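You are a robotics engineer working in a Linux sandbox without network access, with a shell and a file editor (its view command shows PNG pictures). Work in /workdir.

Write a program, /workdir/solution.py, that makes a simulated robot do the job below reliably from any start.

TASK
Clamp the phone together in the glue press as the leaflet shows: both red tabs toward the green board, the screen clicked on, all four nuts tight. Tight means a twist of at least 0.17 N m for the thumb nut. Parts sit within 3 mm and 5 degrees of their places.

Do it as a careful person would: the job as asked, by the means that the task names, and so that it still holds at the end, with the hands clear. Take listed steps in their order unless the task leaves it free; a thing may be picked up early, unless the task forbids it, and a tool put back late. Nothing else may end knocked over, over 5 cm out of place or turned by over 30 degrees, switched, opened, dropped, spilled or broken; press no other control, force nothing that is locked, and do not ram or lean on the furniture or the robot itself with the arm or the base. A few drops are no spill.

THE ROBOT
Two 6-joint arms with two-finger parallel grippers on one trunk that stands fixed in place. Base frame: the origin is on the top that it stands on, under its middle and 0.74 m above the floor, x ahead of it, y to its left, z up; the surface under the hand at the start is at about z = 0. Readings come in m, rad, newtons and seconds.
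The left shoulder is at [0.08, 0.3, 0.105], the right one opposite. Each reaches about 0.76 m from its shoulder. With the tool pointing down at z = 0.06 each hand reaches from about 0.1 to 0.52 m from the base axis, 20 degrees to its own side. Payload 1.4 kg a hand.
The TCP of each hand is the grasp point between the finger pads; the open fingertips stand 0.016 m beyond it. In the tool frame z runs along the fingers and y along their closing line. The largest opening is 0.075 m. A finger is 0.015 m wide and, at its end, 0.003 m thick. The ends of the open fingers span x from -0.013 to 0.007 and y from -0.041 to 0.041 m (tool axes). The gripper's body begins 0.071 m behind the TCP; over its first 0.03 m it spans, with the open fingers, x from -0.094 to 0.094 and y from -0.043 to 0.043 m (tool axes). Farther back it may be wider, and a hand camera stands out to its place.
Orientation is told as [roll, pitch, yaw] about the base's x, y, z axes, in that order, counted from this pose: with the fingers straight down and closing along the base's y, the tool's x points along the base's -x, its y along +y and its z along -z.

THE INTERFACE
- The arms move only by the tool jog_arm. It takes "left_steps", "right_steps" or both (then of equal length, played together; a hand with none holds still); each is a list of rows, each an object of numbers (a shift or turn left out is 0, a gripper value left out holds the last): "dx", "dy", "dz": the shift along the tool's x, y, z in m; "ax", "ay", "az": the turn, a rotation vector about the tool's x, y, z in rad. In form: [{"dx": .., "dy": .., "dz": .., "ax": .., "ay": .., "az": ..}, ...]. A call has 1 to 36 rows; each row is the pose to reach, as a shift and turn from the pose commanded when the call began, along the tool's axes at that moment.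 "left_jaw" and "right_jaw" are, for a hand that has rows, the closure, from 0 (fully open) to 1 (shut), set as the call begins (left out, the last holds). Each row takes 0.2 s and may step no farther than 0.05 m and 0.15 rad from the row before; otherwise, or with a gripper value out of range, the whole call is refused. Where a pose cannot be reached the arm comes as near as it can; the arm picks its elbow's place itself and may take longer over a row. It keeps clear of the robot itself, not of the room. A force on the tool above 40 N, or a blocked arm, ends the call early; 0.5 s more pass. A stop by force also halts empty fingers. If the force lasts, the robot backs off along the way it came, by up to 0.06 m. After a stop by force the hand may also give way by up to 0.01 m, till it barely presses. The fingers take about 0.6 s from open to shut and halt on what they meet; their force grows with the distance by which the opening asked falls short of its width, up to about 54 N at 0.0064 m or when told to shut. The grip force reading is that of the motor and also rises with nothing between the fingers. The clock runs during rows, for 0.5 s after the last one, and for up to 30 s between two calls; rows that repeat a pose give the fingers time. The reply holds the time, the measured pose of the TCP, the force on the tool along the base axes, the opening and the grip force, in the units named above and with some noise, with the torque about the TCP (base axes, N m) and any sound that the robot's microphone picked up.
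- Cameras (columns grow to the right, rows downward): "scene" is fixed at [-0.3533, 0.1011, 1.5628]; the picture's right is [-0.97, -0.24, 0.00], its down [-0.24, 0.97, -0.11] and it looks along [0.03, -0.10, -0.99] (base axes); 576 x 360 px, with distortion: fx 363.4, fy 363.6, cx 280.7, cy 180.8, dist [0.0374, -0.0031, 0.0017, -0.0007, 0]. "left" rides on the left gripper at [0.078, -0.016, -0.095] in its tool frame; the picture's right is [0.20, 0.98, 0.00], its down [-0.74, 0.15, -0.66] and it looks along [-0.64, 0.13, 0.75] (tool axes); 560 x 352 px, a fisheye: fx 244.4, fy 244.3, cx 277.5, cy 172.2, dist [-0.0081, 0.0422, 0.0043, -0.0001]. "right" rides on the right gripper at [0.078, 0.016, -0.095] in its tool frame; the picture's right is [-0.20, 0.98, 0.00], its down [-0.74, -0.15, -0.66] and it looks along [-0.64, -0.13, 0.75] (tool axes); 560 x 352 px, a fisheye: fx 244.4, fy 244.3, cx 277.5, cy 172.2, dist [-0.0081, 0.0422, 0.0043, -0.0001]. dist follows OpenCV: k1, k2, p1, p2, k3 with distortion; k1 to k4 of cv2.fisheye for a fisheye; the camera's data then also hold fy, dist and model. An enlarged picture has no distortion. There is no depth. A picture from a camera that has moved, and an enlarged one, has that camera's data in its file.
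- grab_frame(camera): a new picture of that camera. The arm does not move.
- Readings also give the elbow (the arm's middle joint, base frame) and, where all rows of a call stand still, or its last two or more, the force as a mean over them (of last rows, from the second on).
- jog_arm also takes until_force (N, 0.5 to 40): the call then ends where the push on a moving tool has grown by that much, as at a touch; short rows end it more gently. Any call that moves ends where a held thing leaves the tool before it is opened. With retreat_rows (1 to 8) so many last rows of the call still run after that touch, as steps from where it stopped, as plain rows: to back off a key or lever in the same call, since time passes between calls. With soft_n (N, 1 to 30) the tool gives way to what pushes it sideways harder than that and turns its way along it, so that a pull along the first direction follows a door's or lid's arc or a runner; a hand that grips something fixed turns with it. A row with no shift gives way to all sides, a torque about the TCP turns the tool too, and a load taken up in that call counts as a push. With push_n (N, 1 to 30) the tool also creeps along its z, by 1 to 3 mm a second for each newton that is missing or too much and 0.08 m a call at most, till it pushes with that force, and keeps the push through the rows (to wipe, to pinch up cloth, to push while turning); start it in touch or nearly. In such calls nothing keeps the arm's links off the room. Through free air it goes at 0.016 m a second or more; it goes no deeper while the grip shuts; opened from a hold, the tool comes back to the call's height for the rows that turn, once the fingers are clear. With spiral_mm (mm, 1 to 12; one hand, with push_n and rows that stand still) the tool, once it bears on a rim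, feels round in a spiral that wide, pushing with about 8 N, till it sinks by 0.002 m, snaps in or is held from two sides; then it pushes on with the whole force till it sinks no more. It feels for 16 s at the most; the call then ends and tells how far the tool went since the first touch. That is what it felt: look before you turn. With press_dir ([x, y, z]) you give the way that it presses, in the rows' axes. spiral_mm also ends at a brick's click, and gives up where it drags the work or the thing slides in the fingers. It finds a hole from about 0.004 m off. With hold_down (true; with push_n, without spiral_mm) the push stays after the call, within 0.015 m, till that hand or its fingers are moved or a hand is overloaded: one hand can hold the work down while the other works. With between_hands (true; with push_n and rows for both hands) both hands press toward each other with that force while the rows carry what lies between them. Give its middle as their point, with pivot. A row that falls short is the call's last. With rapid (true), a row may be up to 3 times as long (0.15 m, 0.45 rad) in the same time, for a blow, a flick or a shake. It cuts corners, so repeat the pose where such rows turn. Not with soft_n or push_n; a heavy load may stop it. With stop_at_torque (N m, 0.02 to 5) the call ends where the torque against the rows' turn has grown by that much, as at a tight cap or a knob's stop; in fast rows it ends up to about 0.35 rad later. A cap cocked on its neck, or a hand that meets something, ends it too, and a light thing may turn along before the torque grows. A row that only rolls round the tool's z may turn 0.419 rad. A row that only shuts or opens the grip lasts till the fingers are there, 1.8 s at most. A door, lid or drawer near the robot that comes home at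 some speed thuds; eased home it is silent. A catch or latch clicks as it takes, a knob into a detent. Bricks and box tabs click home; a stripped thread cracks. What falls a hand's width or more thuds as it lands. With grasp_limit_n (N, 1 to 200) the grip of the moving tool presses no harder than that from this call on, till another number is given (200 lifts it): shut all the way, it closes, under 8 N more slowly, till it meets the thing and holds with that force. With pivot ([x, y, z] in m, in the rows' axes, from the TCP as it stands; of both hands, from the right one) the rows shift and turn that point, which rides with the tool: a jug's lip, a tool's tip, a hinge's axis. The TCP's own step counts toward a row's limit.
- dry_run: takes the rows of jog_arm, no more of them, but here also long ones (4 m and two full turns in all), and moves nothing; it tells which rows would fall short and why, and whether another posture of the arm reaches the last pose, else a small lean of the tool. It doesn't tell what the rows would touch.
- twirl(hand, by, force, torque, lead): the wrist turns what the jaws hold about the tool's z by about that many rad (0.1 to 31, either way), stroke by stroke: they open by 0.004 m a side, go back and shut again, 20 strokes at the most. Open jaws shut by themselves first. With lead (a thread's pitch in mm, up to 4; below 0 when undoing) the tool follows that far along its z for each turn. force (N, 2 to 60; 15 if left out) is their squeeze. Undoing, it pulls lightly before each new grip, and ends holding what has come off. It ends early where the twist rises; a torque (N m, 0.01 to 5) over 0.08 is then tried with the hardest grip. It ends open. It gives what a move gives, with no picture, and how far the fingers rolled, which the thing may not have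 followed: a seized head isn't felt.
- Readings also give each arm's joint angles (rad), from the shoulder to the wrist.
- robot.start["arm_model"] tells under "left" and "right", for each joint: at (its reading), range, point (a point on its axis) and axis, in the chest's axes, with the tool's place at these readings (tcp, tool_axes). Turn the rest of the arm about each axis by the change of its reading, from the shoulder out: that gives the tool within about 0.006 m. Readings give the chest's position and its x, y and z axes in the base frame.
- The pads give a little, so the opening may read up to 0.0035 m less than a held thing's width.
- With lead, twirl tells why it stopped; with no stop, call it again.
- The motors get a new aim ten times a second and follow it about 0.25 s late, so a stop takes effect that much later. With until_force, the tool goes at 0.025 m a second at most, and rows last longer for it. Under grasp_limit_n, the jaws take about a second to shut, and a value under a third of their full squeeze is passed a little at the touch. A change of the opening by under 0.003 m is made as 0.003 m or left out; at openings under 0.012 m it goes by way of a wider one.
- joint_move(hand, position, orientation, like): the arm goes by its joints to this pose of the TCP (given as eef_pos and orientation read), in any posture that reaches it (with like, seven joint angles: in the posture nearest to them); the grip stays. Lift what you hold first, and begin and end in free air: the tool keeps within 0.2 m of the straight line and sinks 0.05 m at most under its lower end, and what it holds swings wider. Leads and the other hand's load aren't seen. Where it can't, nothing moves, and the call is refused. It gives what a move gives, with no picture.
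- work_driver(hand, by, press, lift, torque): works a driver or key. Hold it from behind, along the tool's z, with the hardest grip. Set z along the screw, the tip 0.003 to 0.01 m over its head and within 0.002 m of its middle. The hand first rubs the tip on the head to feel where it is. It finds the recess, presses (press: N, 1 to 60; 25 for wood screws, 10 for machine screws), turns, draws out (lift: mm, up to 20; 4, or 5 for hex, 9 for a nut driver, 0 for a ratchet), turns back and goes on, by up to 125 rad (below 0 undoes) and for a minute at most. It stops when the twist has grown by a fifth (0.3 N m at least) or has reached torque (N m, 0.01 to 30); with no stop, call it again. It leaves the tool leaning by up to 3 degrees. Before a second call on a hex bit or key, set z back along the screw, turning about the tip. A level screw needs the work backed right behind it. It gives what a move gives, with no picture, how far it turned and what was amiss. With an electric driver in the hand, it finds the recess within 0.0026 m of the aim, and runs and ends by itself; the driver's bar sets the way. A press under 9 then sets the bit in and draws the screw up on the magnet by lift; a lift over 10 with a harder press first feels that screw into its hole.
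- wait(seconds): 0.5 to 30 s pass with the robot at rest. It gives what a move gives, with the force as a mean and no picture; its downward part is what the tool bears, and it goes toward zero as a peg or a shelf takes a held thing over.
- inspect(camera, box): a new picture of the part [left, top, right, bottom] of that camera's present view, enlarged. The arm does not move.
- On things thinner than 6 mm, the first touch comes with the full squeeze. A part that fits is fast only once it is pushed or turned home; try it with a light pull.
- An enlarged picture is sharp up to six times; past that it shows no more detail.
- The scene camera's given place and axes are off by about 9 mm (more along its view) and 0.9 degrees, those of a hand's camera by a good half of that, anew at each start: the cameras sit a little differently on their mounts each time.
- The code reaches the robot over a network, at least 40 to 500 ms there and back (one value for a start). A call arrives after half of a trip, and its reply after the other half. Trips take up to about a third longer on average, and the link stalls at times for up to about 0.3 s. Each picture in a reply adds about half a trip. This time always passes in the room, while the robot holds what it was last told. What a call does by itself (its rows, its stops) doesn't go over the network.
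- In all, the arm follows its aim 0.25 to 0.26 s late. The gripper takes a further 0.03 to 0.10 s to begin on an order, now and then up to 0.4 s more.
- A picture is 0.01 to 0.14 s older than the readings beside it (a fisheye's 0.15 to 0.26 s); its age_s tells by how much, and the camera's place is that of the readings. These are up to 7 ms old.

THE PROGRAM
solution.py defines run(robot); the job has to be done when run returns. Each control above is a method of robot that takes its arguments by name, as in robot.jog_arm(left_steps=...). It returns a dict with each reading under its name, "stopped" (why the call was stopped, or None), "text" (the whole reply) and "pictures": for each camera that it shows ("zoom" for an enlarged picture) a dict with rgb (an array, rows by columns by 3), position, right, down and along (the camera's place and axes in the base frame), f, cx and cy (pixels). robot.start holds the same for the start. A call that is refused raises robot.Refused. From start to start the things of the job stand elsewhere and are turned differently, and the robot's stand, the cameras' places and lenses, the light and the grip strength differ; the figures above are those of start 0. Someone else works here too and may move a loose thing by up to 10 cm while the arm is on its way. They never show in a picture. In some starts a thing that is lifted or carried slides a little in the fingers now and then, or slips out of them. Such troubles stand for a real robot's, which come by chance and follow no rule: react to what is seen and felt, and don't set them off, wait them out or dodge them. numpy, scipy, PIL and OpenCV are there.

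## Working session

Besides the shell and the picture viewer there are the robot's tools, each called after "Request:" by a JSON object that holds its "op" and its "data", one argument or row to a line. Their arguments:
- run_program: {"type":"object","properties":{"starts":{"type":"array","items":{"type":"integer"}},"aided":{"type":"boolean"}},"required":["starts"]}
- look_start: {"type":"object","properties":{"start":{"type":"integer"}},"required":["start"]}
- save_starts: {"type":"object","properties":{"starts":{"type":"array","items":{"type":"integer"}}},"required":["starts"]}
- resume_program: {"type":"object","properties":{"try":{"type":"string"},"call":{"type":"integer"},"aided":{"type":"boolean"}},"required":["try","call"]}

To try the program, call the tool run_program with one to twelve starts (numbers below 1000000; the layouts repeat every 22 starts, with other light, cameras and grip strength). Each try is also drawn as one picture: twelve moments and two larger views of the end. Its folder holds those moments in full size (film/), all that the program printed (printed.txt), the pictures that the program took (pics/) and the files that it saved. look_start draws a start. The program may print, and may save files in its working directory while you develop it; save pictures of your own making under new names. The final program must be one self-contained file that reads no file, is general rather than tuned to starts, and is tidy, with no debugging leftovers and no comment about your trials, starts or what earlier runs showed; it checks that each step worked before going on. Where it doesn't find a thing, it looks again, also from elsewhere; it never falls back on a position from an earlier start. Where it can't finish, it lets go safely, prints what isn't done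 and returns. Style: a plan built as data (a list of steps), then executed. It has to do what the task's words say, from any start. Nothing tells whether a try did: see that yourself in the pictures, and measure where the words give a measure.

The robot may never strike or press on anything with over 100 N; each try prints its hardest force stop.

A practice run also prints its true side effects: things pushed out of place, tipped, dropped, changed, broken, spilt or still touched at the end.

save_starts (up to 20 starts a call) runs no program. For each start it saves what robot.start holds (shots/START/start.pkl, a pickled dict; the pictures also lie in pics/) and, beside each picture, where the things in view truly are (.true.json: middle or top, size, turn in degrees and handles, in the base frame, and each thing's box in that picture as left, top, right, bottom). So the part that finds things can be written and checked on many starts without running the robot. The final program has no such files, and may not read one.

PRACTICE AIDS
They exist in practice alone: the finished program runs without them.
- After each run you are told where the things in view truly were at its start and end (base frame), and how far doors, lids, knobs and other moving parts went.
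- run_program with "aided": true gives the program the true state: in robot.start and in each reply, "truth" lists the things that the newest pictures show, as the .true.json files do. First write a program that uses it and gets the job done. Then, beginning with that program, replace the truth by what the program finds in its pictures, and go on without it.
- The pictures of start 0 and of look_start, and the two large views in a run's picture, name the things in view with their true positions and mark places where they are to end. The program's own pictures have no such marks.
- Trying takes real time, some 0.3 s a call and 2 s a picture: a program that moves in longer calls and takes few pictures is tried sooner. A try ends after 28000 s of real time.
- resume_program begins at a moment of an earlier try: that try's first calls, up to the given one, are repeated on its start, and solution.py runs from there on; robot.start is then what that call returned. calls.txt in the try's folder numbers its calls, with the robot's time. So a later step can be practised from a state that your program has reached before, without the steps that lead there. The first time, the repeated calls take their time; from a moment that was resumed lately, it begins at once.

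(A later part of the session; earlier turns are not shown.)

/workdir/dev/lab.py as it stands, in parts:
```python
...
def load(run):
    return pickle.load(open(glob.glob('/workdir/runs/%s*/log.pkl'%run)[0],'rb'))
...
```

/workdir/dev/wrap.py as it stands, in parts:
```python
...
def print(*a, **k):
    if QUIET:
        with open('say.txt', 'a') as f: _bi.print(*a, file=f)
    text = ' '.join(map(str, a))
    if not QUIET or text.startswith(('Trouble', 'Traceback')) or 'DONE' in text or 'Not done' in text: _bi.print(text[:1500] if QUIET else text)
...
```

```bash
cd /workdir; sed -n 311,600p dev/p7_work.py; cat dev/full.py dev/build.sh
```

```text
                raise Trouble(f"the {seat.kind.name} does not sit in its place")

    # The screen's clips

    def click(self, seat, under):
        """Presses on the middle of the screen until its clips snap. If they don't, it and the part under it are laid anew."""
        for lower in (under, seat):
            if lower.thing is None:
                self.fit_part(lower)
        bench, screen, self.planner.known = self.bench, seat.thing, {}
        tools = [levelled(screen.pose) @ frame((0, 0, SCREEN.model.high[2] + TIP * MM), rotation((0, 0, yaw)) @ DOWN)
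                 for yaw in np.arange(8) * np.pi / 4]
        options = [(stance.cost + 0.4 * arm.parked + 0.1 * norm(gap(tool, arm.tool())), arm, tool)
                   for arm in bench.arms for tool in tools for stance in [self.planner.stance(arm, tool, screen, [0.0])] if stance]
        if not options:
            raise Trouble("the screen is out of reach")
        _, arm, tool = min(options, key=lambda option: option[0])
        bench.travel(arm, arm.nearest(raised(tool, 0.012)), **arm.jaw(0, grasp_limit_n=20))
        arm.reach(arm.nearest(raised(tool, MM), arm.joints))
        for force in (12, 22, 26, 30):
            if not self.clicked():
                arm.push(force)
        arm.rise(0.015)
        if not self.clicked():
            under.reopen()
            seat.reopen()
            raise Trouble("the screen has not clicked on")

    def clicked(self):
        return [sound for sound in self.bench.sounds if sound != "crack"][-1:] == ["snap"]

    # The nuts

    def sweep(self, arm, seat):
        """The longest run of yaws, clockwise, through which the upright hand can turn the seat's nut."""
        bench, point = self.bench, carry(self.bench.press.pose @ seat.pose, (0, 0, -5 * MM))

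        def free(yaw):
            tool = over_nut(point, yaw)
            joints = arm.solve(tool)
            return (joints is not None and arm.solve(raised(tool, 0.028), joints) is not None and arm.spare(joints) > 0.04
                    and bench.outer_room(arm, joints) > 0.01 and bench.inner_room(arm, joints) > -0.01 and bench.allows(arm, tool))

        if arm not in seat.sweeps:
            yaws = arm.azimuth(point) + np.arange(2.2, -2.2, -TURN_STEP)
            seat.sweeps[arm] = max((list(run) for good, run in itertools.groupby(yaws, free) if good), key=len, default=[])
            say('  sweep', arm.hand, len(seat.sweeps[arm]))
        return seat.sweeps[arm]

    def can_turn(self, seat):
        """A test of whether a grasp leaves the hand upright at the seat, with room for a long first stroke."""
        sweeps = {arm: self.sweep(arm, seat) for arm in self.bench.arms}
        stroke = np.clip(max(map(len, sweeps.values())) - 4, 3, 14)

        def suits(arm, goal, grip):
            yaw = yaw_of((goal @ inverse(grip))[:3, :3] @ DOWN)
            return tilt_of(grip) < 0.02 and any(abs(wrapped(yaw - free)) < TURN_STEP / 2 for free in sweeps[arm][:-stroke])

        return suits

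    def stroke(self, arm, tool, point, angle, step=TURN_STEP, **options):
        """Turns the hand clockwise about the point, beginning in the pose tool. Returns whether nothing stopped it."""
        path = [arm.nearest(tool, arm.joints)]
        for share in np.linspace(0, 1, int(abs(angle) / step) + 2)[1:]:
            path.append(arm.nearest(spun(tool, point, -angle * share), path[-1]))
        return arm.trace(path, 1, **options)

    def start_nut(self, seat):
        """Sets a nut on the stud and turns it until a light pull shows that the thread holds it."""
        nut = self.fallen_in(seat)
        if nut is None:
            grasp = self.fetch(seat)
            if not any(self.catch_thread(grasp, seat) for _ in range(4)):
                raise Trouble("the nut does not catch its thread")
            nut = self.let_go(grasp.arm)
        nut.pose, nut.done, seat.thing = self.bench.press.pose @ seat.pose, True, nut

    def catch_thread(self, grasp, seat):
        arm, place = grasp.arm, self.insert(grasp, seat)
        point, tool = place[:3, 3], raised(place, -MM) @ inverse(arm.grip)
        angle = wrapped(yaw_of(tool[:3, :3] @ DOWN) - self.sweep(arm, seat)[-1] - 2.5) + 2.5
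        self.stroke(arm, tool, point, angle, stop_at_torque=0.2)
        before = arm.tool()
        arm.rise(6 * MM)
        say('  pull', round(angle, 2), mm(gap(arm.tool(), before)), arm.reply[arm.hand + '_contact_force'], mm(gap(before @ arm.grip, place)))
        caught = STIFFNESS * gap(arm.tool(), before)[2] < -arm.reply[arm.hand + "_contact_force"][2]
        arm.relax()
        return caught

    def sight_nut(self, arm, seat):
        """Where this hand now sees the foot of the seat's nut."""
        bench, nut = self.bench, seat.thing
        view, press = self.survey_press(arm, np.vstack([carry(nut.pose, NUT.model.corners * 1.3),
                                                        carry(bench.press.pose, press_marks(seat.pose))]))
        shift = press @ inverse(bench.press.pose)
        expected = shift @ flat(*(bench.press.pose @ seat.pose)[:2, 3], nut.pose[2, 3])
        fit = fit_closely([view], NUT.model, expected, [0.3 * MM, 0.3 * MM, 3 * MM, 0.003, 0.003, 0.001], bench.scene(nut))
        say('  nut', round(fit.support, 2), fit.count, mm(gap(fit.pose, expected)), 'z %.1f' % ((inverse(press) @ fit.pose)[2, 3] / MM))
        if fit.support < 0.5:
            return None
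        nut.pose = inverse(shift) @ fit.pose
        return fit.pose[:3, 3]

    def straddle(self, seat, stroke):
        """Brings open fingers down around the seat's nut, with room for a stroke of that length if may be.

        Returns the arm, the nut's foot, the hand's yaw and the length of stroke that there is room for.
        """
        bench, nut = self.bench, seat.thing
        sweeps = {arm: self.sweep(arm, seat) for arm in bench.arms}
        arm = max(bench.arms, key=lambda arm: min(len(sweeps[arm]), stroke / TURN_STEP) * (0.7 if arm.parked else 1))
        yaws = sweeps[arm]
        if len(yaws) < 4:
            raise Trouble("a nut is out of reach")
        spare = max(0, len(yaws) - 1 - int(stroke / TURN_STEP)) // 2
        for yaw in (yaws[spare], yaws[-1 - spare], yaws[len(yaws) // 2]):
            bench.travel(arm, arm.nearest(raised(over_nut(nut.pose[:3, 3], yaw), 0.02)), **arm.jaw(AROUND_NUT))
            point = self.sight_nut(arm, seat)
            if point is not None:
                break
        else:
            seat.reopen()
            bench.miss(nut)
            raise Trouble("a nut does not show on its stud")
        if yaw != yaws[spare]:
            bench.travel(arm, arm.nearest(raised(over_nut(point, yaws[spare]), 0.02)))
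        if norm(arm.reach(arm.nearest(over_nut(point, yaws[spare]), arm.joints), 4 * MM)[:3]) > 3 * MM:
            raise Trouble("the fingers did not get down beside a nut")
        return arm, point, yaws[spare], yaws[spare] - yaws[-1 - spare]

    def grip_nut(self, arm, squeeze):
        arm.shift_jaws(0, grasp_limit_n=squeeze)
        if abs(arm.opening - NUT.width) > 3 * MM:
            raise Trouble("the fingers have missed a nut")

    def run_down(self, seat, height):
        """Spins a nut down its stud, stroke by stroke, until its foot is at that height in mm or it meets the bar."""
        for _ in range(3):
            if seat.thing is None:
                self.start_nut(seat)
            arm, point, yaw, length = self.straddle(seat, 3.4)
            nut, free = seat.thing, True
            angle = whole = (nut.pose[2, 3] - height * MM) / PITCH * 2 * np.pi
            while free and angle > 0.4:
                self.grip_nut(arm, NUT.squeeze)
                start = arm.tool()
                free = self.stroke(arm, over_nut(point, yaw), point, min(length, angle), stop_at_torque=0.18)
                gone = wrapped(yaw_of(start) - yaw_of(arm.tool()) - 2) + 2
                arm.drag.append(arm.twist())
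                sunk = gone * PITCH / (2 * np.pi)
                angle, point, nut.pose = angle - gone, point - (0, 0, sunk), raised(nut.pose, -sunk)
                say('  stroke %.2f, %.1f left' % (gone, angle), arm.opening, mm(gap(start, over_nut(point, yaw)))[:3], mm(gap(arm.tool(), over_nut(point, yaw)))[:3], arm.reply[arm.hand + '_contact_force'], arm.reply[arm.hand + '_ft_torque'])
                arm.shift_jaws(AROUND_NUT)
                if free and angle > 0.4:
                    self.stroke(arm, over_nut(point, yaw - gone), point, -gone, 2 * TURN_STEP, rapid=True)
            arm.rise(0.02)
            if whole < 8 or self.sight_nut(arm, seat) is not None and nut.pose[2, 3] < (height + 0.8) * MM:
                return
        raise Trouble("a nut does not run down its stud")

    def wind(self, seat, twist):
        """Turns a nut in small steps until it takes the twist. Returns the angle, or inf if a quarter turn was too little."""
        arm, point, yaw, length = self.straddle(seat, 1.6)
        self.grip_nut(arm, 200)
        angle, twists = 0.0, [0.0]
        while np.mean(twists[-2:]) < twist and twists[-1] < twist + 0.06 and angle < min(length, 1.6) - 0.06:
            angle += 0.065 if twists[-1] > 0.5 * TIGHT or angle == 0 else 0.13
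            arm.play([arm.nearest(over_nut(point, yaw - angle), arm.joints)] * 2)
            twists.append(arm.twist() - np.median(arm.drag))
        say('  wind %.2f' % angle, np.round(twists[1:], 2), 'drag %.2f' % np.median(arm.drag), arm.opening, arm.reply[arm.hand + '_finger_force'])
        arm.shift_jaws(AROUND_NUT)
        arm.rise(0.02)
        return angle if max(twists) >= twist else np.inf

    def rounds(self, seats, twist):
        """Winds the nuts on crosswise. After each, yields the angles by which all four have last given."""
        angles = np.full(len(seats), np.inf)
        for seat in seats:
            if seat.thing is None:
                self.run_down(seat, NUT_FREE)
        for _, (k, seat) in itertools.product(range(10), enumerate(seats)):
            angles[k] = self.wind(seat, twist)
            yield angles

    def make_firm(self, seats):
        if not any(angles.max() < np.inf for angles in self.rounds(seats, FIRM)):
            raise Trouble("the nuts do not come to bear")

    def tighten(self, seats):
        """Goes round until no nut gives much any more, and the screen holds under the even load."""
        if not any(angles.max() < 0.5 and angles.mean() < 0.3 and self.clicked() for angles in self.rounds(seats, TIGHT)):
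            raise Trouble("the nuts do not get tight on a closed phone")

    def inspect_work(self, seats):
        """Makes sure that the screen is still clicked on, and that the parts on top still sit in their places."""
        unseen = list(seats)
        for overview in self.overviews(self.nearer_arm(), self.bench.press.pose[:3, 3]):
            unseen = [seat for seat in unseen if not self.seated(seat, seat.thing, *overview, (3, 3.2, 4.5))]
            if not unseen:
                break
        else:
            raise Trouble(f"the {unseen[0].kind.name} does not show in its place")
        if not self.clicked() or "crack" in self.bench.sounds:
            raise Trouble("something was heard to give way in the press")


def over_nut(point, yaw):
    """The pose of the upright tool that holds a nut whose foot is at the point."""
    return flat(*point, yaw) @ frame((0, 0, NUT.tips + TIP * MM), DOWN)


def squared(seen, planned):
    """The grip once the closing fingers have centred the thing and turned it to face them."""
    step = gap(seen, planned)
    return nudged(planned, step * [1, 0, 1, 0, 1, 0])


def press_marks(place):
    """Points of the press around a place in it, that a picture of that place should take in."""
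    points = np.array([(x, y, 0.02) for x in (-0.05, 0.05) for y in (-0.06, 0.06)])
    return points + [0.7, 0, 0] * place[:3, 3]


# ---------------------------------------------------------------- the plan

# Heights of a nut's foot in mm: just free of its bar, and bearing lightly on it.
NUT_FREE, NUT_SNUG = 53.3, 52.8


def make_plan():
    """The steps in the leaflet's order, each as (what it does, the Worker's method, its arguments)."""
    stops = [Seat(STOP, side * PIN_X, 0, 12, side * 90, 10.1) for side in (1, -1)]
    body = Seat(BODY, 0, 0, 20, 0, 18, 0.3)
    battery = Seat(BATTERY, -10.5, 0, 21.5, 0, 4, on=body, shallow=True, strict=(2.4, 1.3, 2.4))
    screen = Seat(SCREEN, 0, 0, 28, 0, 10, 0.3, on=body)
    pad = Seat(PAD, 0, 0, 28.5, 0, 9.5, 0.5, strict=(2.0, 3.2, 3.5))
    plate = Seat(PLATE, 0, 0, 36.5, 0, 1.5, 0.5, strict=(1.6, 3.2, 3))
    bars = [Seat(BAR, side * STUD_X, 0, 42.5, 90, 16.5, 1) for side in (1, -1)]
    nuts = [Seat(NUT, x * STUD_X, y * STUD_Y, 58.2, 0, 0.8) for x, y in ((1, 1), (-1, -1), (1, -1), (-1, 1))]
    return [
        ("find the press and the parts", Worker.get_ready),
        *((f"put end stop {n} on its pins", Worker.fit_part, seat) for n, seat in enumerate(stops, 1)),
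        ("lay the phone body between the stops", Worker.fit_part, body),
        ("lay the battery in, its tab toward the board", Worker.fit_part, battery),
        ("lay the screen on, its tab toward the board", Worker.fit_part, screen),
        ("click the screen on", Worker.click, screen, battery),
        ("lay the pad on the screen", Worker.fit_part, pad),
        ("lay the pressure plate on the pad", Worker.fit_part, plate),
        *((f"put clamp bar {n} over its studs", Worker.fit_part, seat) for n, seat in enumerate(bars, 1)),
        *((f"screw nut {n} on", Worker.run_down, seat, NUT_FREE) for n, seat in enumerate(nuts, 1)),
        *((f"bring nut {n} to bear on its bar", Worker.run_down, seat, NUT_SNUG) for n, seat in enumerate(nuts, 1)),
        ("make the nuts firm, crosswise", Worker.make_firm, nuts),
        ("tighten the nuts, crosswise", Worker.tighten, nuts),
        ("look the work over", Worker.inspect_work, [*stops, plate]),
    ]


def attempt(robot, action, *arguments, tries=1, mend=None):
    """Runs the action until it works, mending after each trouble. Returns whether it has worked."""
    for _ in range(tries):
        try:
            action(*arguments)
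            return True
        except (Trouble, robot.Refused) as trouble:
            print(f"Trouble: {trouble}.")
            say('TROUBLE')
            if mend:
                attempt(robot, mend, tries=3)
    return False


def run(robot):
    worker, plan = Worker(robot), make_plan()
    while plan:
        _, method, *arguments = plan[0]
        if not attempt(robot, method, worker, *arguments, tries=8, mend=worker.recover):
            break
        plan.pop(0)
    if worker.bench.press and not attempt(robot, worker.withdraw, tries=2, mend=worker.recover):
        plan.append(("draw the hands back",))
    print("Not done: " + "; ".join(step[0] for step in plan) + "." if plan else "The phone is clamped in the press.")
def job(robot, state=None):
    global W
    worker, plan = state or (Worker(robot), make_plan()); W = worker
    while plan:
        name, method, *arguments = plan[0]
        say('=====', name, 'cpu %.0f' % _tm.process_time())
        if not attempt(robot, getattr(Worker, method.__name__), worker, *arguments, tries=8, mend=worker.recover):
            break
        plan.pop(0); checkpoint((worker, plan)); ROBOT.save() if ROBOT.real else None
    attempt(robot, worker.withdraw, tries=2, mend=worker.recover)
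    say("Not done: " + "; ".join(step[0] for step in plan[:2]) if plan else "DONE", 'cpu %.0f' % _tm.process_time())
def run(robot): logged_run(robot, job)
#!/bin/sh
cd /workdir; cat dev/p[0-9]*.py dev/wrap.py "$@" > solution.py; python -c "import ast;ast.parse(open('solution.py').read())"
```

```bash
cd /workdir; cat dev/wrap.py; cat dev/lab.py; cat tmp/t26.py tmp/t27.py tmp/t14.py
```

```text
# ================= development wrapper (not part of the solution)
import pickle as _pk, time as _tm, os as _os, zlib as _zl, traceback as _tb
np.set_printoptions(precision=4, suppress=True, linewidth=170)
def _pack(r):
    r = dict(r)
    if r.get('pictures'):
        r['pictures'] = {k: {**p, 'rgb': cv2.imencode('.png', p['rgb'])[1]} for k, p in r['pictures'].items()}
    return r
def _unpack(r):
    r = dict(r)
    if r.get('pictures'):
        r['pictures'] = {k: {**p, 'rgb': cv2.imdecode(p['rgb'], 1)} for k, p in r['pictures'].items()}
    return r
class EndOfLog(BaseException): pass
import builtins as _bi
QUIET = False
def print(*a, **k):
    if QUIET:
        with open('say.txt', 'a') as f: _bi.print(*a, file=f)
    text = ' '.join(map(str, a))
    if not QUIET or text.startswith(('Trouble', 'Traceback')) or 'DONE' in text or 'Not done' in text: _bi.print(text[:1500] if QUIET else text)
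class Logged:
    def __init__(s, robot, old=None, upto=None):
        s.real, s.old, s.upto, s.log, s.t0 = robot, old, upto, [], _tm.time()
        s.start = _unpack(old[0][2]) if old else robot.start
        s.Refused = getattr(robot, 'Refused', ValueError)
        s.log.append(('start', {}, _pack(s.start), 0)); s.t = 0; s.last = s.start
    def __getattr__(s, name):
        def call(**kw):
            n = len(s.log)
            if s.old and n < len(s.old) and (s.upto is None or n <= s.upto):
                if s.old[n][0] != name: print('REPLAY DIVERGES at', n, name, s.old[n][0]); raise EndOfLog()
                s.log.append(s.old[n]); r = s.old[n][2]
                if isinstance(r, str): raise s.Refused(r)
                r = _unpack(r)
            elif s.real is None: raise EndOfLog()
            else:
                try: r = getattr(s.real, name)(**kw)
                except s.Refused as e:
                    s.log.append((name, kw, str(e), _tm.time() - s.t0)); print('#%d REFUSED' % n, e); raise
                s.log.append((name, kw, _pack(r), _tm.time() - s.t0))
            s.t = r.get('t', s.t)
            if 't' in r: s.last = r
            odd = [l for l in r.get('text', '').split('\n') if l and not l.startswith(('t:', 'left_', 'right_', 'chest', 'left joints', 'right joints', 'every row')) and 'stops so far' not in l]
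            if (odd or r.get('stopped')) and name not in ('inspect', 'grab_frame', 'dry_run'): print('#%d' % n, name, ' | '.join(odd)[:260].replace('; the commanded pose', '\t').split('\t')[0], r.get('heard') or '')
            return r
        return call
    def save(s): _pk.dump(s.log, open('log.pkl', 'wb'))
def say(*a):
    print('[#%d t=%.0f r=%.0f]' % (len(ROBOT.log) - 1, ROBOT.t, _tm.time() - ROBOT.t0), *a)
def mm(step): return (np.asarray(step) * [1e3, 1e3, 1e3, 57.3, 57.3, 57.3]).round(2)
def logged_run(robot, job, old=None, upto=None):
    global ROBOT, QUIET
    ROBOT = Logged(robot, old, upto); QUIET = robot is not None and not old
    try: job(ROBOT)
    except EndOfLog: print('end of log')
    except Exception: print(_tb.format_exc())
    finally:
        say('end')
        if robot is not None: ROBOT.save()
import io as _io
def _names(): return {id(v): k for k, v in globals().items() if isinstance(v, (Kind, Model, Logged)) or isinstance(v, type) and v.__module__ == Kind.__module__ and k == v.__name__ and k[0] != '_' and not hasattr(__import__('builtins'), k)}
def dump_state(state, path):
    names = _names()
    class P(_pk.Pickler):
        def persistent_id(s, o): return 'Worker.' + o.__name__ if type(o).__name__ == 'function' else names.get(id(o))
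    with open(path, 'wb') as f: P(f).dump(state)
def load_state(path):
    class U(_pk.Unpickler):
        def persistent_load(s, k): return eval(k)
    return U(open(path, 'rb')).load()
def checkpoint(state):
    dump_state(state, 'ck_%03d.pkl' % (len(ROBOT.log) - 1))
def resumed_run(robot, job, run, n):
    """job(robot, state) from the checkpoint after call n of an earlier try"""
    global ROBOT, QUIET
    import glob; QUIET = robot is not None
    d = glob.glob('/workdir/runs/%s*/' % run)[0]; old = _pk.load(open(d + 'log.pkl', 'rb'))
    ROBOT = Logged(robot, old, n if robot is not None else None); ROBOT.log = old[:n + 1]
    ROBOT.last = next(_unpack(e[2]) for e in ROBOT.log[::-1] if not isinstance(e[2], str) and 't' in e[2]); ROBOT.t = ROBOT.last['t']
    try: job(ROBOT, load_state(d + 'ck_%03d.pkl' % n))
    except EndOfLog: print('end of log')
    except Exception: print(_tb.format_exc())
    finally:
        say('end')
        if robot is not None: ROBOT.save()
"""development helpers (not part of the solution)"""
import os,pickle,sys,time,glob,json
_D=os.path.dirname(os.path.abspath(__file__))
for _f in sorted(glob.glob(_D+'/p[0-9]*.py')): exec(compile(open(_f).read(),_f,'exec'))
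np.set_printoptions(precision=4,suppress=True,linewidth=170)
def overlay(view,items,scene=(),k=1,reach=3,gain=1.3):
    im=np.clip(view.image[:,:,::-1]*gain,0,255).astype(np.uint8);im=cv2.resize(im,None,fx=k,fy=k,interpolation=cv2.INTER_CUBIC)
    for m,T in items:
        idx,n,off,cl=match_edges(view,m,T,[s for s in scene if s[1] is not T],reach)
        for p,o,c in zip(view.project(carry(T,m.points[idx])),off,cl):
            col=(0,255,0) if abs(o)<1.3 and c>.25 else (255,0,255)
            cv2.circle(im,tuple(((p+.5)*k*16-8).astype(int).tolist()),14,col,-1,cv2.LINE_AA,4)
    return im
def tile(ims,cols,out='/workdir/tmp/a.png',size=None):
    if size: ims=[cv2.resize(a,(size,int(size*a.shape[0]/a.shape[1])),interpolation=cv2.INTER_AREA) for a in ims]
    W=max(a.shape[1] for a in ims);rows=[]
    for i in range(0,len(ims),cols):
        r=ims[i:i+cols];row=np.zeros((max(a.shape[0] for a in r),W*cols,3),np.uint8)
        for j,a in enumerate(r): row[:a.shape[0],j*W:j*W+a.shape[1]]=a
        rows.append(row)
    cv2.imwrite(out,np.vstack(rows))
def fit_params(build,par,free,obs,iters=4,verbose=True):
    """obs: list of [views,pose,spread,scene,expected(,variant)]; refines free entries of dict par"""
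    from scipy.spatial import cKDTree
    for it in range(iters):
        cache={}
        def get(var):
            if var not in cache:
                m=build(par,*var);D=[];key=lambda a:np.c_[a.points,a.normals[0]*1e-3+a.normals[1]*1e-3,a.owner]
                for k in free:
                    q=dict(par);q[k]+=.01;m2=build(q,*var)
                    d,j=cKDTree(key(m2)).query(key(m));dd=(m2.points[j]-m.points)/.01
                    dd-=m.tangents*np.sum(dd*m.tangents,1)[:,None];dd[norm(dd)>3e-3]=0;D.append(dd)
                cache[var]=m,np.array(D)
            return cache[var]
        H=np.eye(len(free))*1.;g=np.zeros(len(free));R=[]
        for o in obs:
            views,T,sp,scene,ex=o[:5];m,D=get(tuple(o[5:]));f=fit_pose(views,m,T,sp,scene,(6,4,3,2),ex);o[1]=T=f.pose
            A=[];b=[];w=[]
            for v in views:
                idx,n,off,cl=match_edges(v,m,T,scene,8 if it<iters-3 else 3);W=carry(T,m.points[idx]);L=carry(inverse(v.pose),W)
                pull=(np.c_[n,-np.sum(n*L[:,:2],1)/L[:,2]]*v.f/L[:,2:])@v.pose[:3,:3].T
                A.append(np.c_[pull,np.cross(W-T[:3,3],pull),np.einsum('kni,ni->nk',D[:,idx],pull@T[:3,:3])]);b.append(off);w.append(cl/(1+(off/(3 if it<iters-3 else .8))**2))
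            A=np.vstack(A);b=np.concatenate(b);w=np.concatenate(w);N=A.T@(A*w[:,None]);r=A.T@(w*b);P=np.diag(1/np.square(sp));N[:6,:6]+=P;r[:6]+=P@gap(ex,T)
            S=N[6:,:6]@np.linalg.inv(N[:6,:6]);H+=N[6:,6:]-S@N[:6,6:];g+=r[6:]-S@r[:6];R.append(np.abs(b[w>.1]))
        d=np.linalg.solve(H,g)
        for k,x in zip(free,d): par[k]+=x
        if verbose and it in(0,iters-1): print('med %.3f'%np.median(np.concatenate(R)),' '.join('%s=%.2f(%.2f)'%(k,par[k],s) for k,s in zip(free,np.sqrt(np.diag(np.linalg.inv(H))))))
    return par
def ortho(view,T,z,xr,yr,k=8,gamma=.6,grid=10,plane='xy'):
    xs=np.arange(xr[0],xr[1],1/k)+.5/k;ys=np.arange(yr[1],yr[0],-1/k)-.5/k;X,Y=np.meshgrid(xs,ys);Z=np.full(X.shape,z)
    P=np.stack({'xy':[X,Y,Z],'xz':[X,Z,Y],'yz':[Z,X,Y]}[plane],-1)*MM
    im=(255*(np.clip(sample(view.image,view.project(carry(T,P))),0,255)/255)**gamma)[:,:,::-1].astype(np.uint8).copy()
    for x in range(-200,200,grid):
        u=int((x-xr[0])*k);v=int((yr[1]-x)*k)
        cv2.line(im,(u,0),(u,8),(0,255,255));cv2.putText(im,str(x),(u-8,20),0,.35,(0,255,255));cv2.line(im,(0,v),(8,v),(0,255,255));cv2.putText(im,str(x),(9,v+4),0,.35,(0,255,255))
        for y in range(-200,200,grid): cv2.circle(im,(u,int((yr[1]-y)*k)),1,(0,255,255),-1)
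    return im
exec(open(_D+'/wrap.py').read())
def load(run):
    return pickle.load(open(glob.glob('/workdir/runs/%s*/log.pkl'%run)[0],'rb'))
def truth(s):
    seen={}
    for f in glob.glob('/workdir/shots/%d/pics/000_*.true.json'%s):
        for t in json.load(open(f))['things']:
            c=t.get('centre') or t.get('top') or t.get('middle')
            if c: seen[(t['name'],tuple(c))]=t
    return seen
NAMES={'end stop':STOP,'open phone body':BODY,'slim battery':BATTERY,'replacement screen':SCREEN,'press pad':PAD,'pressure plate':PLATE,'clamp bar':BAR,'thumb nut':NUT}
def true_poses(tr):
    out=[]
    for (name,c),t in tr.items():
        if name in NAMES:
            k=NAMES[name]; yaw=np.radians(t['yaw']+(90 if k in(STOP,BAR) else 0))
            T=flat(*c,yaw)@frame(-k.model.middle); out.append((k,T,t.get('tilt',0)))
    return out
def mkview(image,f,centre,fish,pose):
    v=View.__new__(View); v.image,v.f,v.centre,v.fisheye,v.pose=image,f,centre,fish,pose
    v.size=np.array(image.shape[1::-1]); v.hsv=cv2.cvtColor(image,cv2.COLOR_RGB2HSV); v.shades={}; return v
def replay(run,exp,upto=None):
    exec(open(_D+'/'+exp+'.py').read(),globals()); log=load(run); logged_run(None,job,old=log[:upto] if upto else log); return log
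def record(run,upto=None):
    """replays a run with its own solution.py and records the close fits"""
    d=glob.glob('/workdir/runs/%s*/'%run)[0]; g={'__name__':'x'}
    exec(compile(open(d+'solution.py').read(),'sol','exec'),g)
    rec=[]; orig=g['fit_closely']; vinit=g['View'].__init__
    def vi(s,picture,pose,balance=1.0,riders=()): vinit(s,picture,pose,balance,riders); s.n=len(g['ROBOT'].log)-1; s.balance=balance
    g['View'].__init__=vi
    def fp(views,model,start,spread,scene,far=4*MM):
        f=orig(views,model,start,spread,scene,far); v=views[0]
        nm=lambda m:next((k for k,x in g.items() if isinstance(x,g['Kind']) and x.model is m),None)
        arm=next(a for a in g['W'].bench.arms if not a.parked)
        rec.append(dict(n=v.n,kind=nm(model),who=[fr.name for fr in __import__('traceback').extract_stack() if fr.name in('take','sight_load','seated','sight_nut')][-1],start=start,pose=f.pose,spread=spread,far=far,support=f.support,count=f.count,weight=f.weight,
             cam=v.pose,balance=v.balance,opening=arm.opening,fingers=arm.fingers,scene=[(nm(m),T) for m,T in scene]))
        return f
    g['fit_closely']=fp; g['say']=lambda *a:None
    log=load(run); init=g['Logged'].__init__
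    g['Logged'].__init__=lambda s,robot,old=None,upto_=None:init(s,None,log[:upto] if upto else log,None)
    g['checkpoint']=lambda *a:None; g['run'](None)
    for r in rec: r['reply']=log[r['n']][2]
    pickle.dump(rec,open('/workdir/tmp/rec_%s.pkl'%run,'wb')); return g
def recs(run,kind=None):
    out={}
    for r in pickle.load(open('/workdir/tmp/rec_%s.pkl'%run,'rb')):
        if r['kind'] is None or kind and r['kind']!=kind or (r['n'],r['kind']) in out: continue
        r['v']=View(list(_unpack(r['reply'])['pictures'].values())[0],r['cam'],r['balance'],[(hand_model(round(r['opening']*1e3)),r['fingers'])]); r['run']=run
        r['K']=globals()[r['kind']]; r['sc']=[(globals()[k].model,T) for k,T in r['scene'] if k]; out[r['n'],r['kind']]=r
    return list(out.values())
def state(run,n):
    global ROBOT
    ROBOT=Logged(None,load(run),None)
    return load_state(glob.glob('/workdir/runs/%s*/'%run)[0]+'ck_%03d.pkl'%n)
def truth_at(log,n):
    tr=log[n][2].get('truth')
    th=tr['things'] if isinstance(tr,dict) and 'things' in tr else tr
    if isinstance(th,dict): th=[t for v in th.values() for t in (v['things'] if isinstance(v,dict) else v)]
    return th or []
def true_at(log,n,name,near=None):
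    for k in range(n,max(0,n-8),-1):
        if isinstance(log[k][2],str): continue
        c=[t for t in truth_at(log,k) if name in t['name']]
        if c: return c[0] if near is None else min(c,key=lambda t:norm(np.array(t['centre'])-near))
import sys; sys.path.insert(0,'/workdir/dev'); from lab import *; import lab
log=load(sys.argv[1])
for n in range(int(sys.argv[2]),int(sys.argv[3])+1):
    name,kw,r,_=log[n]
    if isinstance(r,str): print(n,name,'REFUSED',r); continue
    h=sys.argv[4] if len(sys.argv)>4 else 'left'
    rows=kw.get(h+'_steps'); 
    print(n,name,{k:v for k,v in kw.items() if not k.endswith('_steps') and k not in('like','orientation','position')},len(rows) if rows else '',mm([rows[-1].get(k,0) for k in ROW_KEYS]).round() if rows else '',r.get('t'),r.get(h+'_eef_pos'),r.get(h+'_orientation'),r.get(h+'_gripper_width'),r.get(h+'_contact_force'),r.get('stopped'))
import sys; sys.path.insert(0,'/workdir/dev'); from lab import *; import lab
log=load(sys.argv[1]); names=sys.argv[2].split(',')
for n in map(int,sys.argv[3:]):
    r=log[n][2]; tr=r.get('truth')
    if tr is None: print(n,log[n][0],'no truth'); continue
    th=tr['things'] if isinstance(tr,dict) and 'things' in tr else tr
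    if isinstance(th,dict): th=[t for v in th.values() for t in (v['things'] if isinstance(v,dict) else v)]
    print(n,log[n][0],[(t['name'],t.get('centre') or t.get('middle') or t.get('top'),t.get('yaw'),t.get('tilt')) for t in th if any(k in t['name'] for k in names)])
import sys; sys.path.insert(0,'/workdir/dev'); from lab import *; import lab
log=load(sys.argv[1]); ims=[]
for n in map(int,sys.argv[2:]):
    r=lab._unpack(log[n][2]); p=list(r['pictures'].values())[0]; im=(255*(p['rgb'][:,:,::-1]/255)**.7).astype(np.uint8).copy(); cv2.putText(im,str(n),(5,20),0,.7,(0,255,255),2); ims.append(im)
tile(ims,2 if len(ims)<5 else 3,size=700 if len(ims)<5 else 520)
```

```bash
cd /workdir; ls runs/023_start14; tail -40 runs/023_start14/say.txt | cut -c1-200; tail -8 runs/023_start14/calls.txt | cut -c1-200; tail -5 runs/023_start14/printed.txt | cut -c1-200
```

```text
calls.txt
ck_032.pkl
ck_060.pkl
ck_088.pkl
ck_110.pkl
ck_168.pkl
ck_194.pkl
ck_202.pkl
ck_241.pkl
ck_287.pkl
ck_308.pkl
ck_333.pkl
film
film.png
log.pkl
pics
printed.txt
say.txt
solution.py
[#276 t=666 r=1163]   load 0 0.99 205 [ 0.28 -0.   -0.14  0.26 -1.76 -0.16]
[#276 t=666 r=1163]   off [ 2.04  1.9  -0.54 -0.86  0.33  0.5 ]
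[#278 t=676 r=1171]   settled [ 0.08  0.24  0.08  0.13 -0.    0.05]
[#280 t=676 r=1175]   press 0.92 596 [-0.17  0.09  0.4   0.21  0.15  0.02] f 482
[#280 t=676 r=1176]   load 0 0.98 204 [ 0.22  0.05 -0.12  0.26 -1.81 -0.22]
[#280 t=676 r=1176]   off [-0.46  0.05  0.03 -0.16 -0.08 -0.04]
[#281 t=680 r=1179]   lowered 0.5 [-0.3  -0.01 -0.71 -0.22 -0.09  0.02] [-1.1, -2.1, 0.5]
[#287 t=687 r=1187]   press 0.96 799 [ 1.09 -0.01 -0.23 -0.   -0.1   0.01] f 470
[#287 t=687 r=1188]   seat pressure plate 0.93 255 [ 0.47 -0.35 -0.54  0.21  0.8  -0.1 ]
[#287 t=687 r=1188] ===== put clamp bar 1 over its studs cpu 128
[#287 t=687 r=1193] plan right clamp bar direct cost 0.65 hold [-2.5   0.   17.79  0.   -9.    0.  ] open 0.0318
[#289 t=696 r=1201] things GONE []
[#291 t=700 r=1205]   close 0.93 114 [-1.33 -1.76  0.18 -0.15  0.27 -0.12] at [ 421.27 -262.72    8.16   -0.12    0.21   90.8 ] f 511
[#293 t=704 r=1208]   down [ 0.22  0.35  0.07 -0.12  0.09  0.06] [-3.3, -0.1, -0.3]
[#294 t=706 r=1210]   grip 0.0172 48.2 [ 0.57  0.   -0.04  0.    0.15  0.  ]
[#298 t=714 r=1222]   press 0.92 386 [-0.99 -1.83 -1.06 -0.16  0.38  0.1 ] f 480
[#298 t=714 r=1222]   load 0 0.95 96 [ 0.8   0.16  1.24 -0.04 -0.47  0.22]
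[#298 t=714 r=1222]   off [ 0.03 -2.89 -0.55 -0.39  0.82 -0.14]
[#300 t=723 r=1232]   settled [ 0.27 -0.02  0.32 -0.2  -0.11  0.12]
[#301 t=726 r=1234]   lowered 12.5 [-0.64  0.34 -0.69  0.15  0.25  0.  ] [0.2, 0.2, -0.4]
[#302 t=728 r=1236]   lowered 1.0 [ 0.67  0.02 -0.06 -0.   -0.05  0.01] [-0.4, -0.9, 0.7]
[#308 t=735 r=1244]   press 0.92 439 [-1.27 -0.81 -0.67 -0.15  0.46  0.27] f 397
[#308 t=735 r=1245]   seat clamp bar 1.0 95 [ 0.64  0.19 -0.72  0.12 -0.08  0.41]
[#308 t=735 r=1245] ===== put clamp bar 2 over its studs cpu 135
[#308 t=735 r=1245] plan right clamp bar direct cost 0.72 hold [-2.5   0.   17.79  0.   -9.    0.  ] open 0.0318
[#310 t=742 r=1252] things GONE []
[#312 t=745 r=1255]   close 0.98 137 [-1.53  0.96  0.17 -0.22  0.4   0.28] at [ 372.43 -260.65    9.92   -0.39    0.65   90.88] f 518
[#314 t=750 r=1258]   down [-0.24  0.56  0.12 -0.03 -0.16  0.06] [-0.4, 0.6, 1.0]
[#315 t=751 r=1259]   grip 0.0172 46.0 [-0.9   0.   -1.59  0.    0.02  0.  ]
[#319 t=759 r=1272]   press 0.93 247 [ 1.25 -0.58 -0.29  0.12  0.02 -0.14] f 499
[#319 t=759 r=1273]   load 0 0.97 115 [ 0.99 -0.06 -0.08  0.22 -0.19  0.13]
[#319 t=759 r=1273]   off [ 3.95 -2.21 -4.26 -0.02  0.08 -0.35]
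[#322 t=763 r=1280]   press 0.95 246 [ 0.68 -0.62 -0.2   0.22  0.25 -0.05] f 486
[#322 t=763 r=1281]   load 0 0.97 115 [ 0.97 -0.05 -0.06  0.2  -0.23  0.11]
[#322 t=763 r=1281]   off [-0.57 -0.17 -0.49  0.22  0.06  0.13]
[#325 t=776 r=1294]   settled [ 0.08 -1.46  0.28 -0.1  -0.03 -0.04]
[#326 t=779 r=1296]   lowered 12.5 [-1.75  0.27 -0.33 -0.06  0.22  0.11] [0.0, -0.9, 0.1]
[#327 t=781 r=1300]   lowered 1.0 [-0.2  -0.65 -0.5  -0.17  0.   -0.03] [-1.0, -0.7, 1.7]
[#333 t=788 r=1310]   press 0.93 297 [ 0.36 -0.08 -0.26  0.16  0.15  0.  ] f 414
[#333 t=788 r=1310]   seat clamp bar 0.95 187 [ 1.75 -0.89 -0.2  -2.04  2.11 -0.32]
326 778.8 s jog_arm
327 781.2 s jog_arm
328 782.6 s jog_arm
329 784.5 s jog_arm
330 786.3 s jog_arm
331 787.9 s jog_arm
332 788.3 s grab_frame
333 788.8 s inspect
Trouble: the fingers did not get down beside the battery.
Trouble: the pressure plate is not in the fingers.
```

```bash
cd /workdir; ls -la runs/023_start14; df -h . /tmp; du -sh runs; ls -la runs/023_*/log.pkl; python -c "
import pickle
try: print(len(pickle.load(open('runs/023_start14/log.pkl','rb'))))
except Exception as e: print('ERR',e)"
```

```text
total 1785740
drwxr-xr-x  4 agent agent      4096 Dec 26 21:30 .
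drwxr-xr-x 55 agent agent      4096 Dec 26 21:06 ..
-rw-r--r--  1 agent agent      6709 Jan  1  1970 calls.txt
-rw-r--r--  1 agent agent 163342278 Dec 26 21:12 ck_032.pkl
-rw-r--r--  1 agent agent 163376041 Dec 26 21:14 ck_060.pkl
-rw-r--r--  1 agent agent 163346221 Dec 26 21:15 ck_088.pkl
-rw-r--r--  1 agent agent 163349226 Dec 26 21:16 ck_110.pkl
-rw-r--r--  1 agent agent 163919810 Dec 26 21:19 ck_168.pkl
-rw-r--r--  1 agent agent 163912814 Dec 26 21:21 ck_194.pkl
-rw-r--r--  1 agent agent 163897210 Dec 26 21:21 ck_202.pkl
-rw-r--r--  1 agent agent 163918053 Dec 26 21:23 ck_241.pkl
-rw-r--r--  1 agent agent 163902890 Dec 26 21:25 ck_287.pkl
-rw-r--r--  1 agent agent 163902051 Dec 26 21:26 ck_308.pkl
-rw-r--r--  1 agent agent 157440281 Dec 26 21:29 ck_333.pkl
drwxr-xr-x  2 agent agent      4096 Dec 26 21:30 film
-rw-r--r--  1 agent agent   1520580 Jan  1  1970 film.png
-rw-r--r--  1 agent agent  32544487 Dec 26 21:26 log.pkl
drwxr-xr-x  2 agent agent     12288 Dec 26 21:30 pics
-rw-r--r--  1 agent agent       109 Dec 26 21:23 printed.txt
-rw-r--r--  1 agent agent     18615 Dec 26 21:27 say.txt
-rw-r--r--  1 agent agent    120675 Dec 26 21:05 solution.py
Filesystem      Size  Used Avail Use% Mounted on
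/dev/vda        252G   41G   41G  50% /
/dev/vda        252G   41G   41G  50% /
39G	runs
-rw-r--r-- 1 agent agent  83682298 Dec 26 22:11 runs/023_start0/log.pkl
-rw-r--r-- 1 agent agent  81267742 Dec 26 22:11 runs/023_start1/log.pkl
-rw-r--r-- 1 agent agent  70107863 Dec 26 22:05 runs/023_start10/log.pkl
-rw-r--r-- 1 agent agent  52873784 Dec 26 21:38 runs/023_start11/log.pkl
-rw-r--r-- 1 agent agent  67920990 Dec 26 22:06 runs/023_start12/log.pkl
-rw-r--r-- 1 agent agent  32544487 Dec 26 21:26 runs/023_start14/log.pkl
-rw-r--r-- 1 agent agent  64975166 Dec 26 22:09 runs/023_start16/log.pkl
-rw-r--r-- 1 agent agent 224183144 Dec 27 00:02 runs/023_start17/log.pkl
-rw-r--r-- 1 agent agent  51907271 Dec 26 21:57 runs/023_start19/log.pkl
-rw-r--r-- 1 agent agent  60190251 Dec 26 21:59 runs/023_start5/log.pkl
-rw-r--r-- 1 agent agent  62589188 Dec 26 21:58 runs/023_start6/log.pkl
-rw-r--r-- 1 agent agent  44139173 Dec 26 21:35 runs/023_start7/log.pkl
309
```

```bash
cd /workdir; rm -f runs/020_*/ck_* runs/021_*/ck_* runs/022_*/ck_* runs/01*/ck_* runs/00*/ck_*; du -sh runs; cat > tmp/f.sh <<'E'
#!/bin/sh
sed 's/ t=[0-9]* r=[0-9]*//' | tr -s ' ' | grep -v "press [01]\.\|GONE \[\]$\|merit" | cut -c1-${1:-170}
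E
chmod +x tmp/f.sh; grep -n "=====" runs/023_start7/say.txt | cut -c1-100; awk '/put clamp bar 2/{f=1} f' runs/023_start7/say.txt | tmp/f.sh 230 | head -50
```

```text
39G	runs
1:[#0 t=0 r=0] ===== find the press and the parts cpu 1
35:[#32 t=83 r=398] ===== put end stop 1 on its pins cpu 61
49:[#54 t=162 r=480] ===== put end stop 2 on its pins cpu 69
63:[#79 t=219 r=554] ===== lay the phone body between the stops cpu 76
80:[#104 t=272 r=623] ===== lay the battery in, its tab toward the board cpu 83
142:[#168 t=434 r=861] ===== lay the screen on, its tab toward the board cpu 111
156:[#190 t=484 r=935] ===== click the screen on cpu 114
160:[#198 t=503 r=957] ===== lay the pad on the screen cpu 114
178:[#224 t=555 r=1032] ===== lay the pressure plate on the pad cpu 123
194:[#247 t=604 r=1091] ===== put clamp bar 1 over its studs cpu 129
209:[#270 t=667 r=1177] ===== put clamp bar 2 over its studs cpu 144
[#270] ===== put clamp bar 2 over its studs cpu 144
[#270] plan right clamp bar relay to [270. 60. 0. 0. 0. 135.01] cost 1.18 hold [ 0. 0. 17.2 0. 0. 0. ] open 0.0318
[#273] things 
[#273] plan left clamp bar direct cost 2.48 hold [ 0. 0. 17.2 0. 0. 0. ] open 0.0318
#275 jog_arm left hand out of reach, approached as far as the arm can: row 22 (row 22: the arm would meet the other arm; short by 0.025 m and 0.0 rad) 
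[#275] STOP [-3.6, 4.7, -1.6] [-0.1, -0.09, -0.08] 0.0749
#278 jog_arm left hand out of reach, approached as far as the arm can: row 1 (row 1: the arm would meet the other arm; short by 0.024 m and 0.017 rad) 
[#278] STOP [-3.7, 4.7, -1.7] [-0.03, -0.03, -0.03] 0.0749
Trouble: the left arm did not get through.
[#280] TROUBLE
[#284] things GONE ['clamp bar', 'thumb nut']
[#287] things 
[#287] plan left clamp bar direct cost 2.05 hold [ 0. 2.23 19.12 -8.02 0. 0. ] open 0.0318
#289 jog_arm left hand out of reach, approached as far as the arm can: row 21 (row 21: the arm would meet the other arm; short by 0.016 m and 0.0 rad) | the left forearm leant on something, up to 7 N 
[#289] STOP [1.2, 2.6, -0.6] [0.05, 0.07, -0.03] 0.0749
#290 joint_move the left forearm leant on something, up to 7 N 
#292 jog_arm left hand out of reach, approached as far as the arm can: row 1 (row 1: the arm would meet the other arm; short by 0.013 m and 0.017 rad) | the left forearm leant on something, up to 7 N 
[#292] STOP [3.6, -0.6, 1.7] [0.02, 0.08, -0.02] 0.0749
#293 joint_move the left forearm leant on something, up to 7 N 
Trouble: the left arm did not get through.
[#294] TROUBLE
[#298] things GONE ['clamp bar']
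[#305] things 
[#305] plan left clamp bar direct cost 3.11 hold [-13. 2.23 19.12 -8.02 0. 0. ] open 0.0318
[#308] things GONE ['thumb nut', 'clamp bar']
[#315] things 
[#320] things 
[#320] plan right clamp bar relay to [270. 60. 0. 0. 0. 135.01] cost 1.85 hold [ 0. 0. 17.2 0. 0. 0. ] open 0.0318
[#323] plan left clamp bar direct cost 3.15 hold [ 0. 0. 17.2 0. 0. 0. ] open 0.0318
#325 jog_arm left hand out of reach, approached as far as the arm can: row 21 (row 21: the arm would meet the other arm; short by 0.023 m and 0.0 rad) 
[#325] STOP [-5.0, 5.2, -1.6] [-0.04, -0.14, -0.09] 0.0749
#328 jog_arm left hand out of reach, approached as far as the arm can: row 1 (row 1: the arm would meet the other arm; short by 0.02 m and 0.017 rad) 
[#328] STOP [-3.0, 3.7, -0.4] [-0.07, 0.01, -0.02] 0.0749
Trouble: the left arm did not get through.
[#330] TROUBLE
[#334] things GONE ['clamp bar', 'thumb nut']
[#337] things 
[#337] plan left clamp bar direct cost 2.03 hold [ 0. 2.23 19.12 -8.02 0. 0. ] open 0.0318
#339 jog_arm left hand out of reach, approached as far as the arm can: row 22 (row 22: the arm would meet the other arm; short by 0.015 m and 0.0 rad) | the left forearm leant on something, up to 7 N 
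[#339] STOP [-1.5, 5.2, -1.6] [0.04, 0.1, -0.01] 0.0749
#340 joint_move the left forearm leant on something, up to 6 N 
#342 jog_arm left hand out of reach, approached as far as the arm can: row 1 (row 1: the arm would meet the other arm; short by 0.012 m and 0.017 rad) | the left forearm leant on something, up to 7 N 
[#342] STOP [2.5, 0.6, 1.0] [0.05, 0.05, -0.02] 0.0749
#343 joint_move the left forearm leant on something, up to 6 N 
Trouble: the left arm did not get through.
[#344] TROUBLE
[#348] things GONE ['clamp bar']
[#355] things 
[#355] plan left clamp bar direct cost 3.75 hold [-17.94 2.12 19.89 -7.96 -17.97 1.26] open 0.0318
#357 jog_arm left hand out of reach, approached as far as the arm can: row 21 (row 21: the arm would meet the other arm; short by 0.016 m and 0.017 rad) | the left forearm leant on something, up to 6 N 
```

```bash
cd /workdir; awk '/lay the pad/{f=1} f' runs/023_start11/say.txt | sed 's/ t=[0-9]* r=[0-9]*//' | tr -s ' ' | grep -v "press [01]\." | cut -c1-170| head -50; grep -B8 -A3 "did not get through" runs/023_start11/say.txt runs/023_start0/say.txt -h | tmp/f.sh 260
```

```text
[#184] ===== lay the pad on the screen cpu 112
[#184] plan right pad direct cost 1.07 hold [ 0. 0. 17.5 0. 0. 0. ] open 0.0709
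[#188] things GONE []
[#190] close 1.0 246 [-1.35 -0.12 0.18 -0.06 -0. -0.11] at [ 211.13 -219.23 11.52 -0.34 0.38 99.11] f 516
[#192] down [ 0.81 1.15 0.57 0.15 -0.32 -0.03] [-0.9, 0.3, 0.5]
[#193] grip 0.0555 9.9 [-1.14 0. -1.34 0. -0.11 0. ]
[#197] load 0 0.9 188 [ 0.12 -0.31 1.28 -0.34 -0.99 0.1 ]
[#197] off [ 0.68 -1.19 1.07 -0.67 -0.11 -0.56]
[#198] settled [-0.04 0.37 0.38 0.09 -0.03 0.16]
[#200] load 0 0.93 193 [ 0.11 -0.26 1.29 -0.4 -0.98 0.06]
[#200] off [-0.29 -0.41 -0.03 -0.09 -0.04 -0.09]
[#201] lowered 5.5 [-0.81 0.05 -1.53 -0.05 -0.15 0.09] [0.1, 0.1, 0.7]
[#202] lowered 0.5 [-0.87 -1.04 -0.75 -0.11 0.15 0.19] [-0.6, -0.1, 1.1]
[#208] seat pad 0.98 190 [-0.89 -2.37 0.18 0.36 -0.18 0.09]
Trouble: the pad does not sit in its place.
[#208] TROUBLE
[#213] things GONE ['pad']
[#215] things GONE []
[#218] things GONE []
[#221] things GONE []
[#223] things GONE []
[#225] things GONE ['thumb nut']
[#227] things GONE ['thumb nut']
[#229] things 
 thumb nut [ 226. -117. -0. 1. 1. -0.] merit 43 NEW 
 thumb nut [119. -15. 3. -1. -0. -0.] merit 13 NEW GONE []
[#232] things GONE []
[#235] things GONE ['thumb nut']
[#238] things GONE []
[#240] things GONE []
[#243] things 
 thumb nut [ 227. -122. -3. -0. -2. -0.] merit 32 NEW GONE []
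[#246] things GONE []
[#249] things GONE []
[#252] things GONE []
[#254] things GONE []
Trouble: no pad is to be seen.
[#254] TROUBLE
[#258] things GONE []
[#260] things GONE []
[#262] things GONE []
[#264] things GONE []
[#266] things GONE []
[#268] things GONE []
[#271] things GONE []
[#274] things GONE []
[#277] things GONE ['thumb nut']
[#279] things GONE ['thumb nut']
[#281] things GONE []
[#283] things 
[#104] ===== lay the battery in, its tab toward the board cpu 84
[#104] plan left battery direct cost 0.99 hold [ 0. 0. 16.8 0. 0. 0. ] open 0.0501
[#108] print 1.0 1.0 [0. 0. 0. 0. 0. 0.]
[#108] close 1.0 99 [-0.2 -0.82 -1.57 0.22 1.16 -0.31] at [289.69 230.2 13.55 -1.22 5.03 -55.1 ] f 931
[#110] down [ 0.35 -0.93 0.12 -0.1 0.11 -0.11] [-0.4, -0.2, 0.8]
[#111] grip 0.0351 26.2 [-1.07 0. -1.42 0. -0.23 0. ]
[#116] plan left battery direct cost 1.27 hold [ 0. 0. 16.8 0. 0. 0. ] open 0.0431
Trouble: the left arm did not get through.
[#120] TROUBLE
[#124] plan left battery direct cost 0.96 hold [ 0. 0. 16.8 0. 0. 0. ] open 0.0501
--
[#547] ===== screw nut 4 on cpu 249
[#547] sweep left 6
[#547] sweep right 31
[#548] barred right [ 94. 177. 22. 24. -18. 111.] 13
[#548] plan right thumb nut relay to [ 270. 60. 0. 0. 0. -135.01] cost 3.25 hold [ 3.77 -9.1 19.19 37.1 -24.79 107.76] open 0.0376
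#553 jog_arm stopped in row 7 (right hand): the arm was blocked (arm near the robot's body) 
[#553] STOP [-0.3, -0.9, -1.3] [0.05, 0.02, 0.0] 0.0399
Trouble: the right arm did not get through.
[#555] TROUBLE
[#560] plan right thumb nut relay to [360. -30. 0. 0. 0. 0.] cost 2.49 hold [ 3.77 -9.1 19.19 37.1 -24.79 107.76] open 0.0376
```

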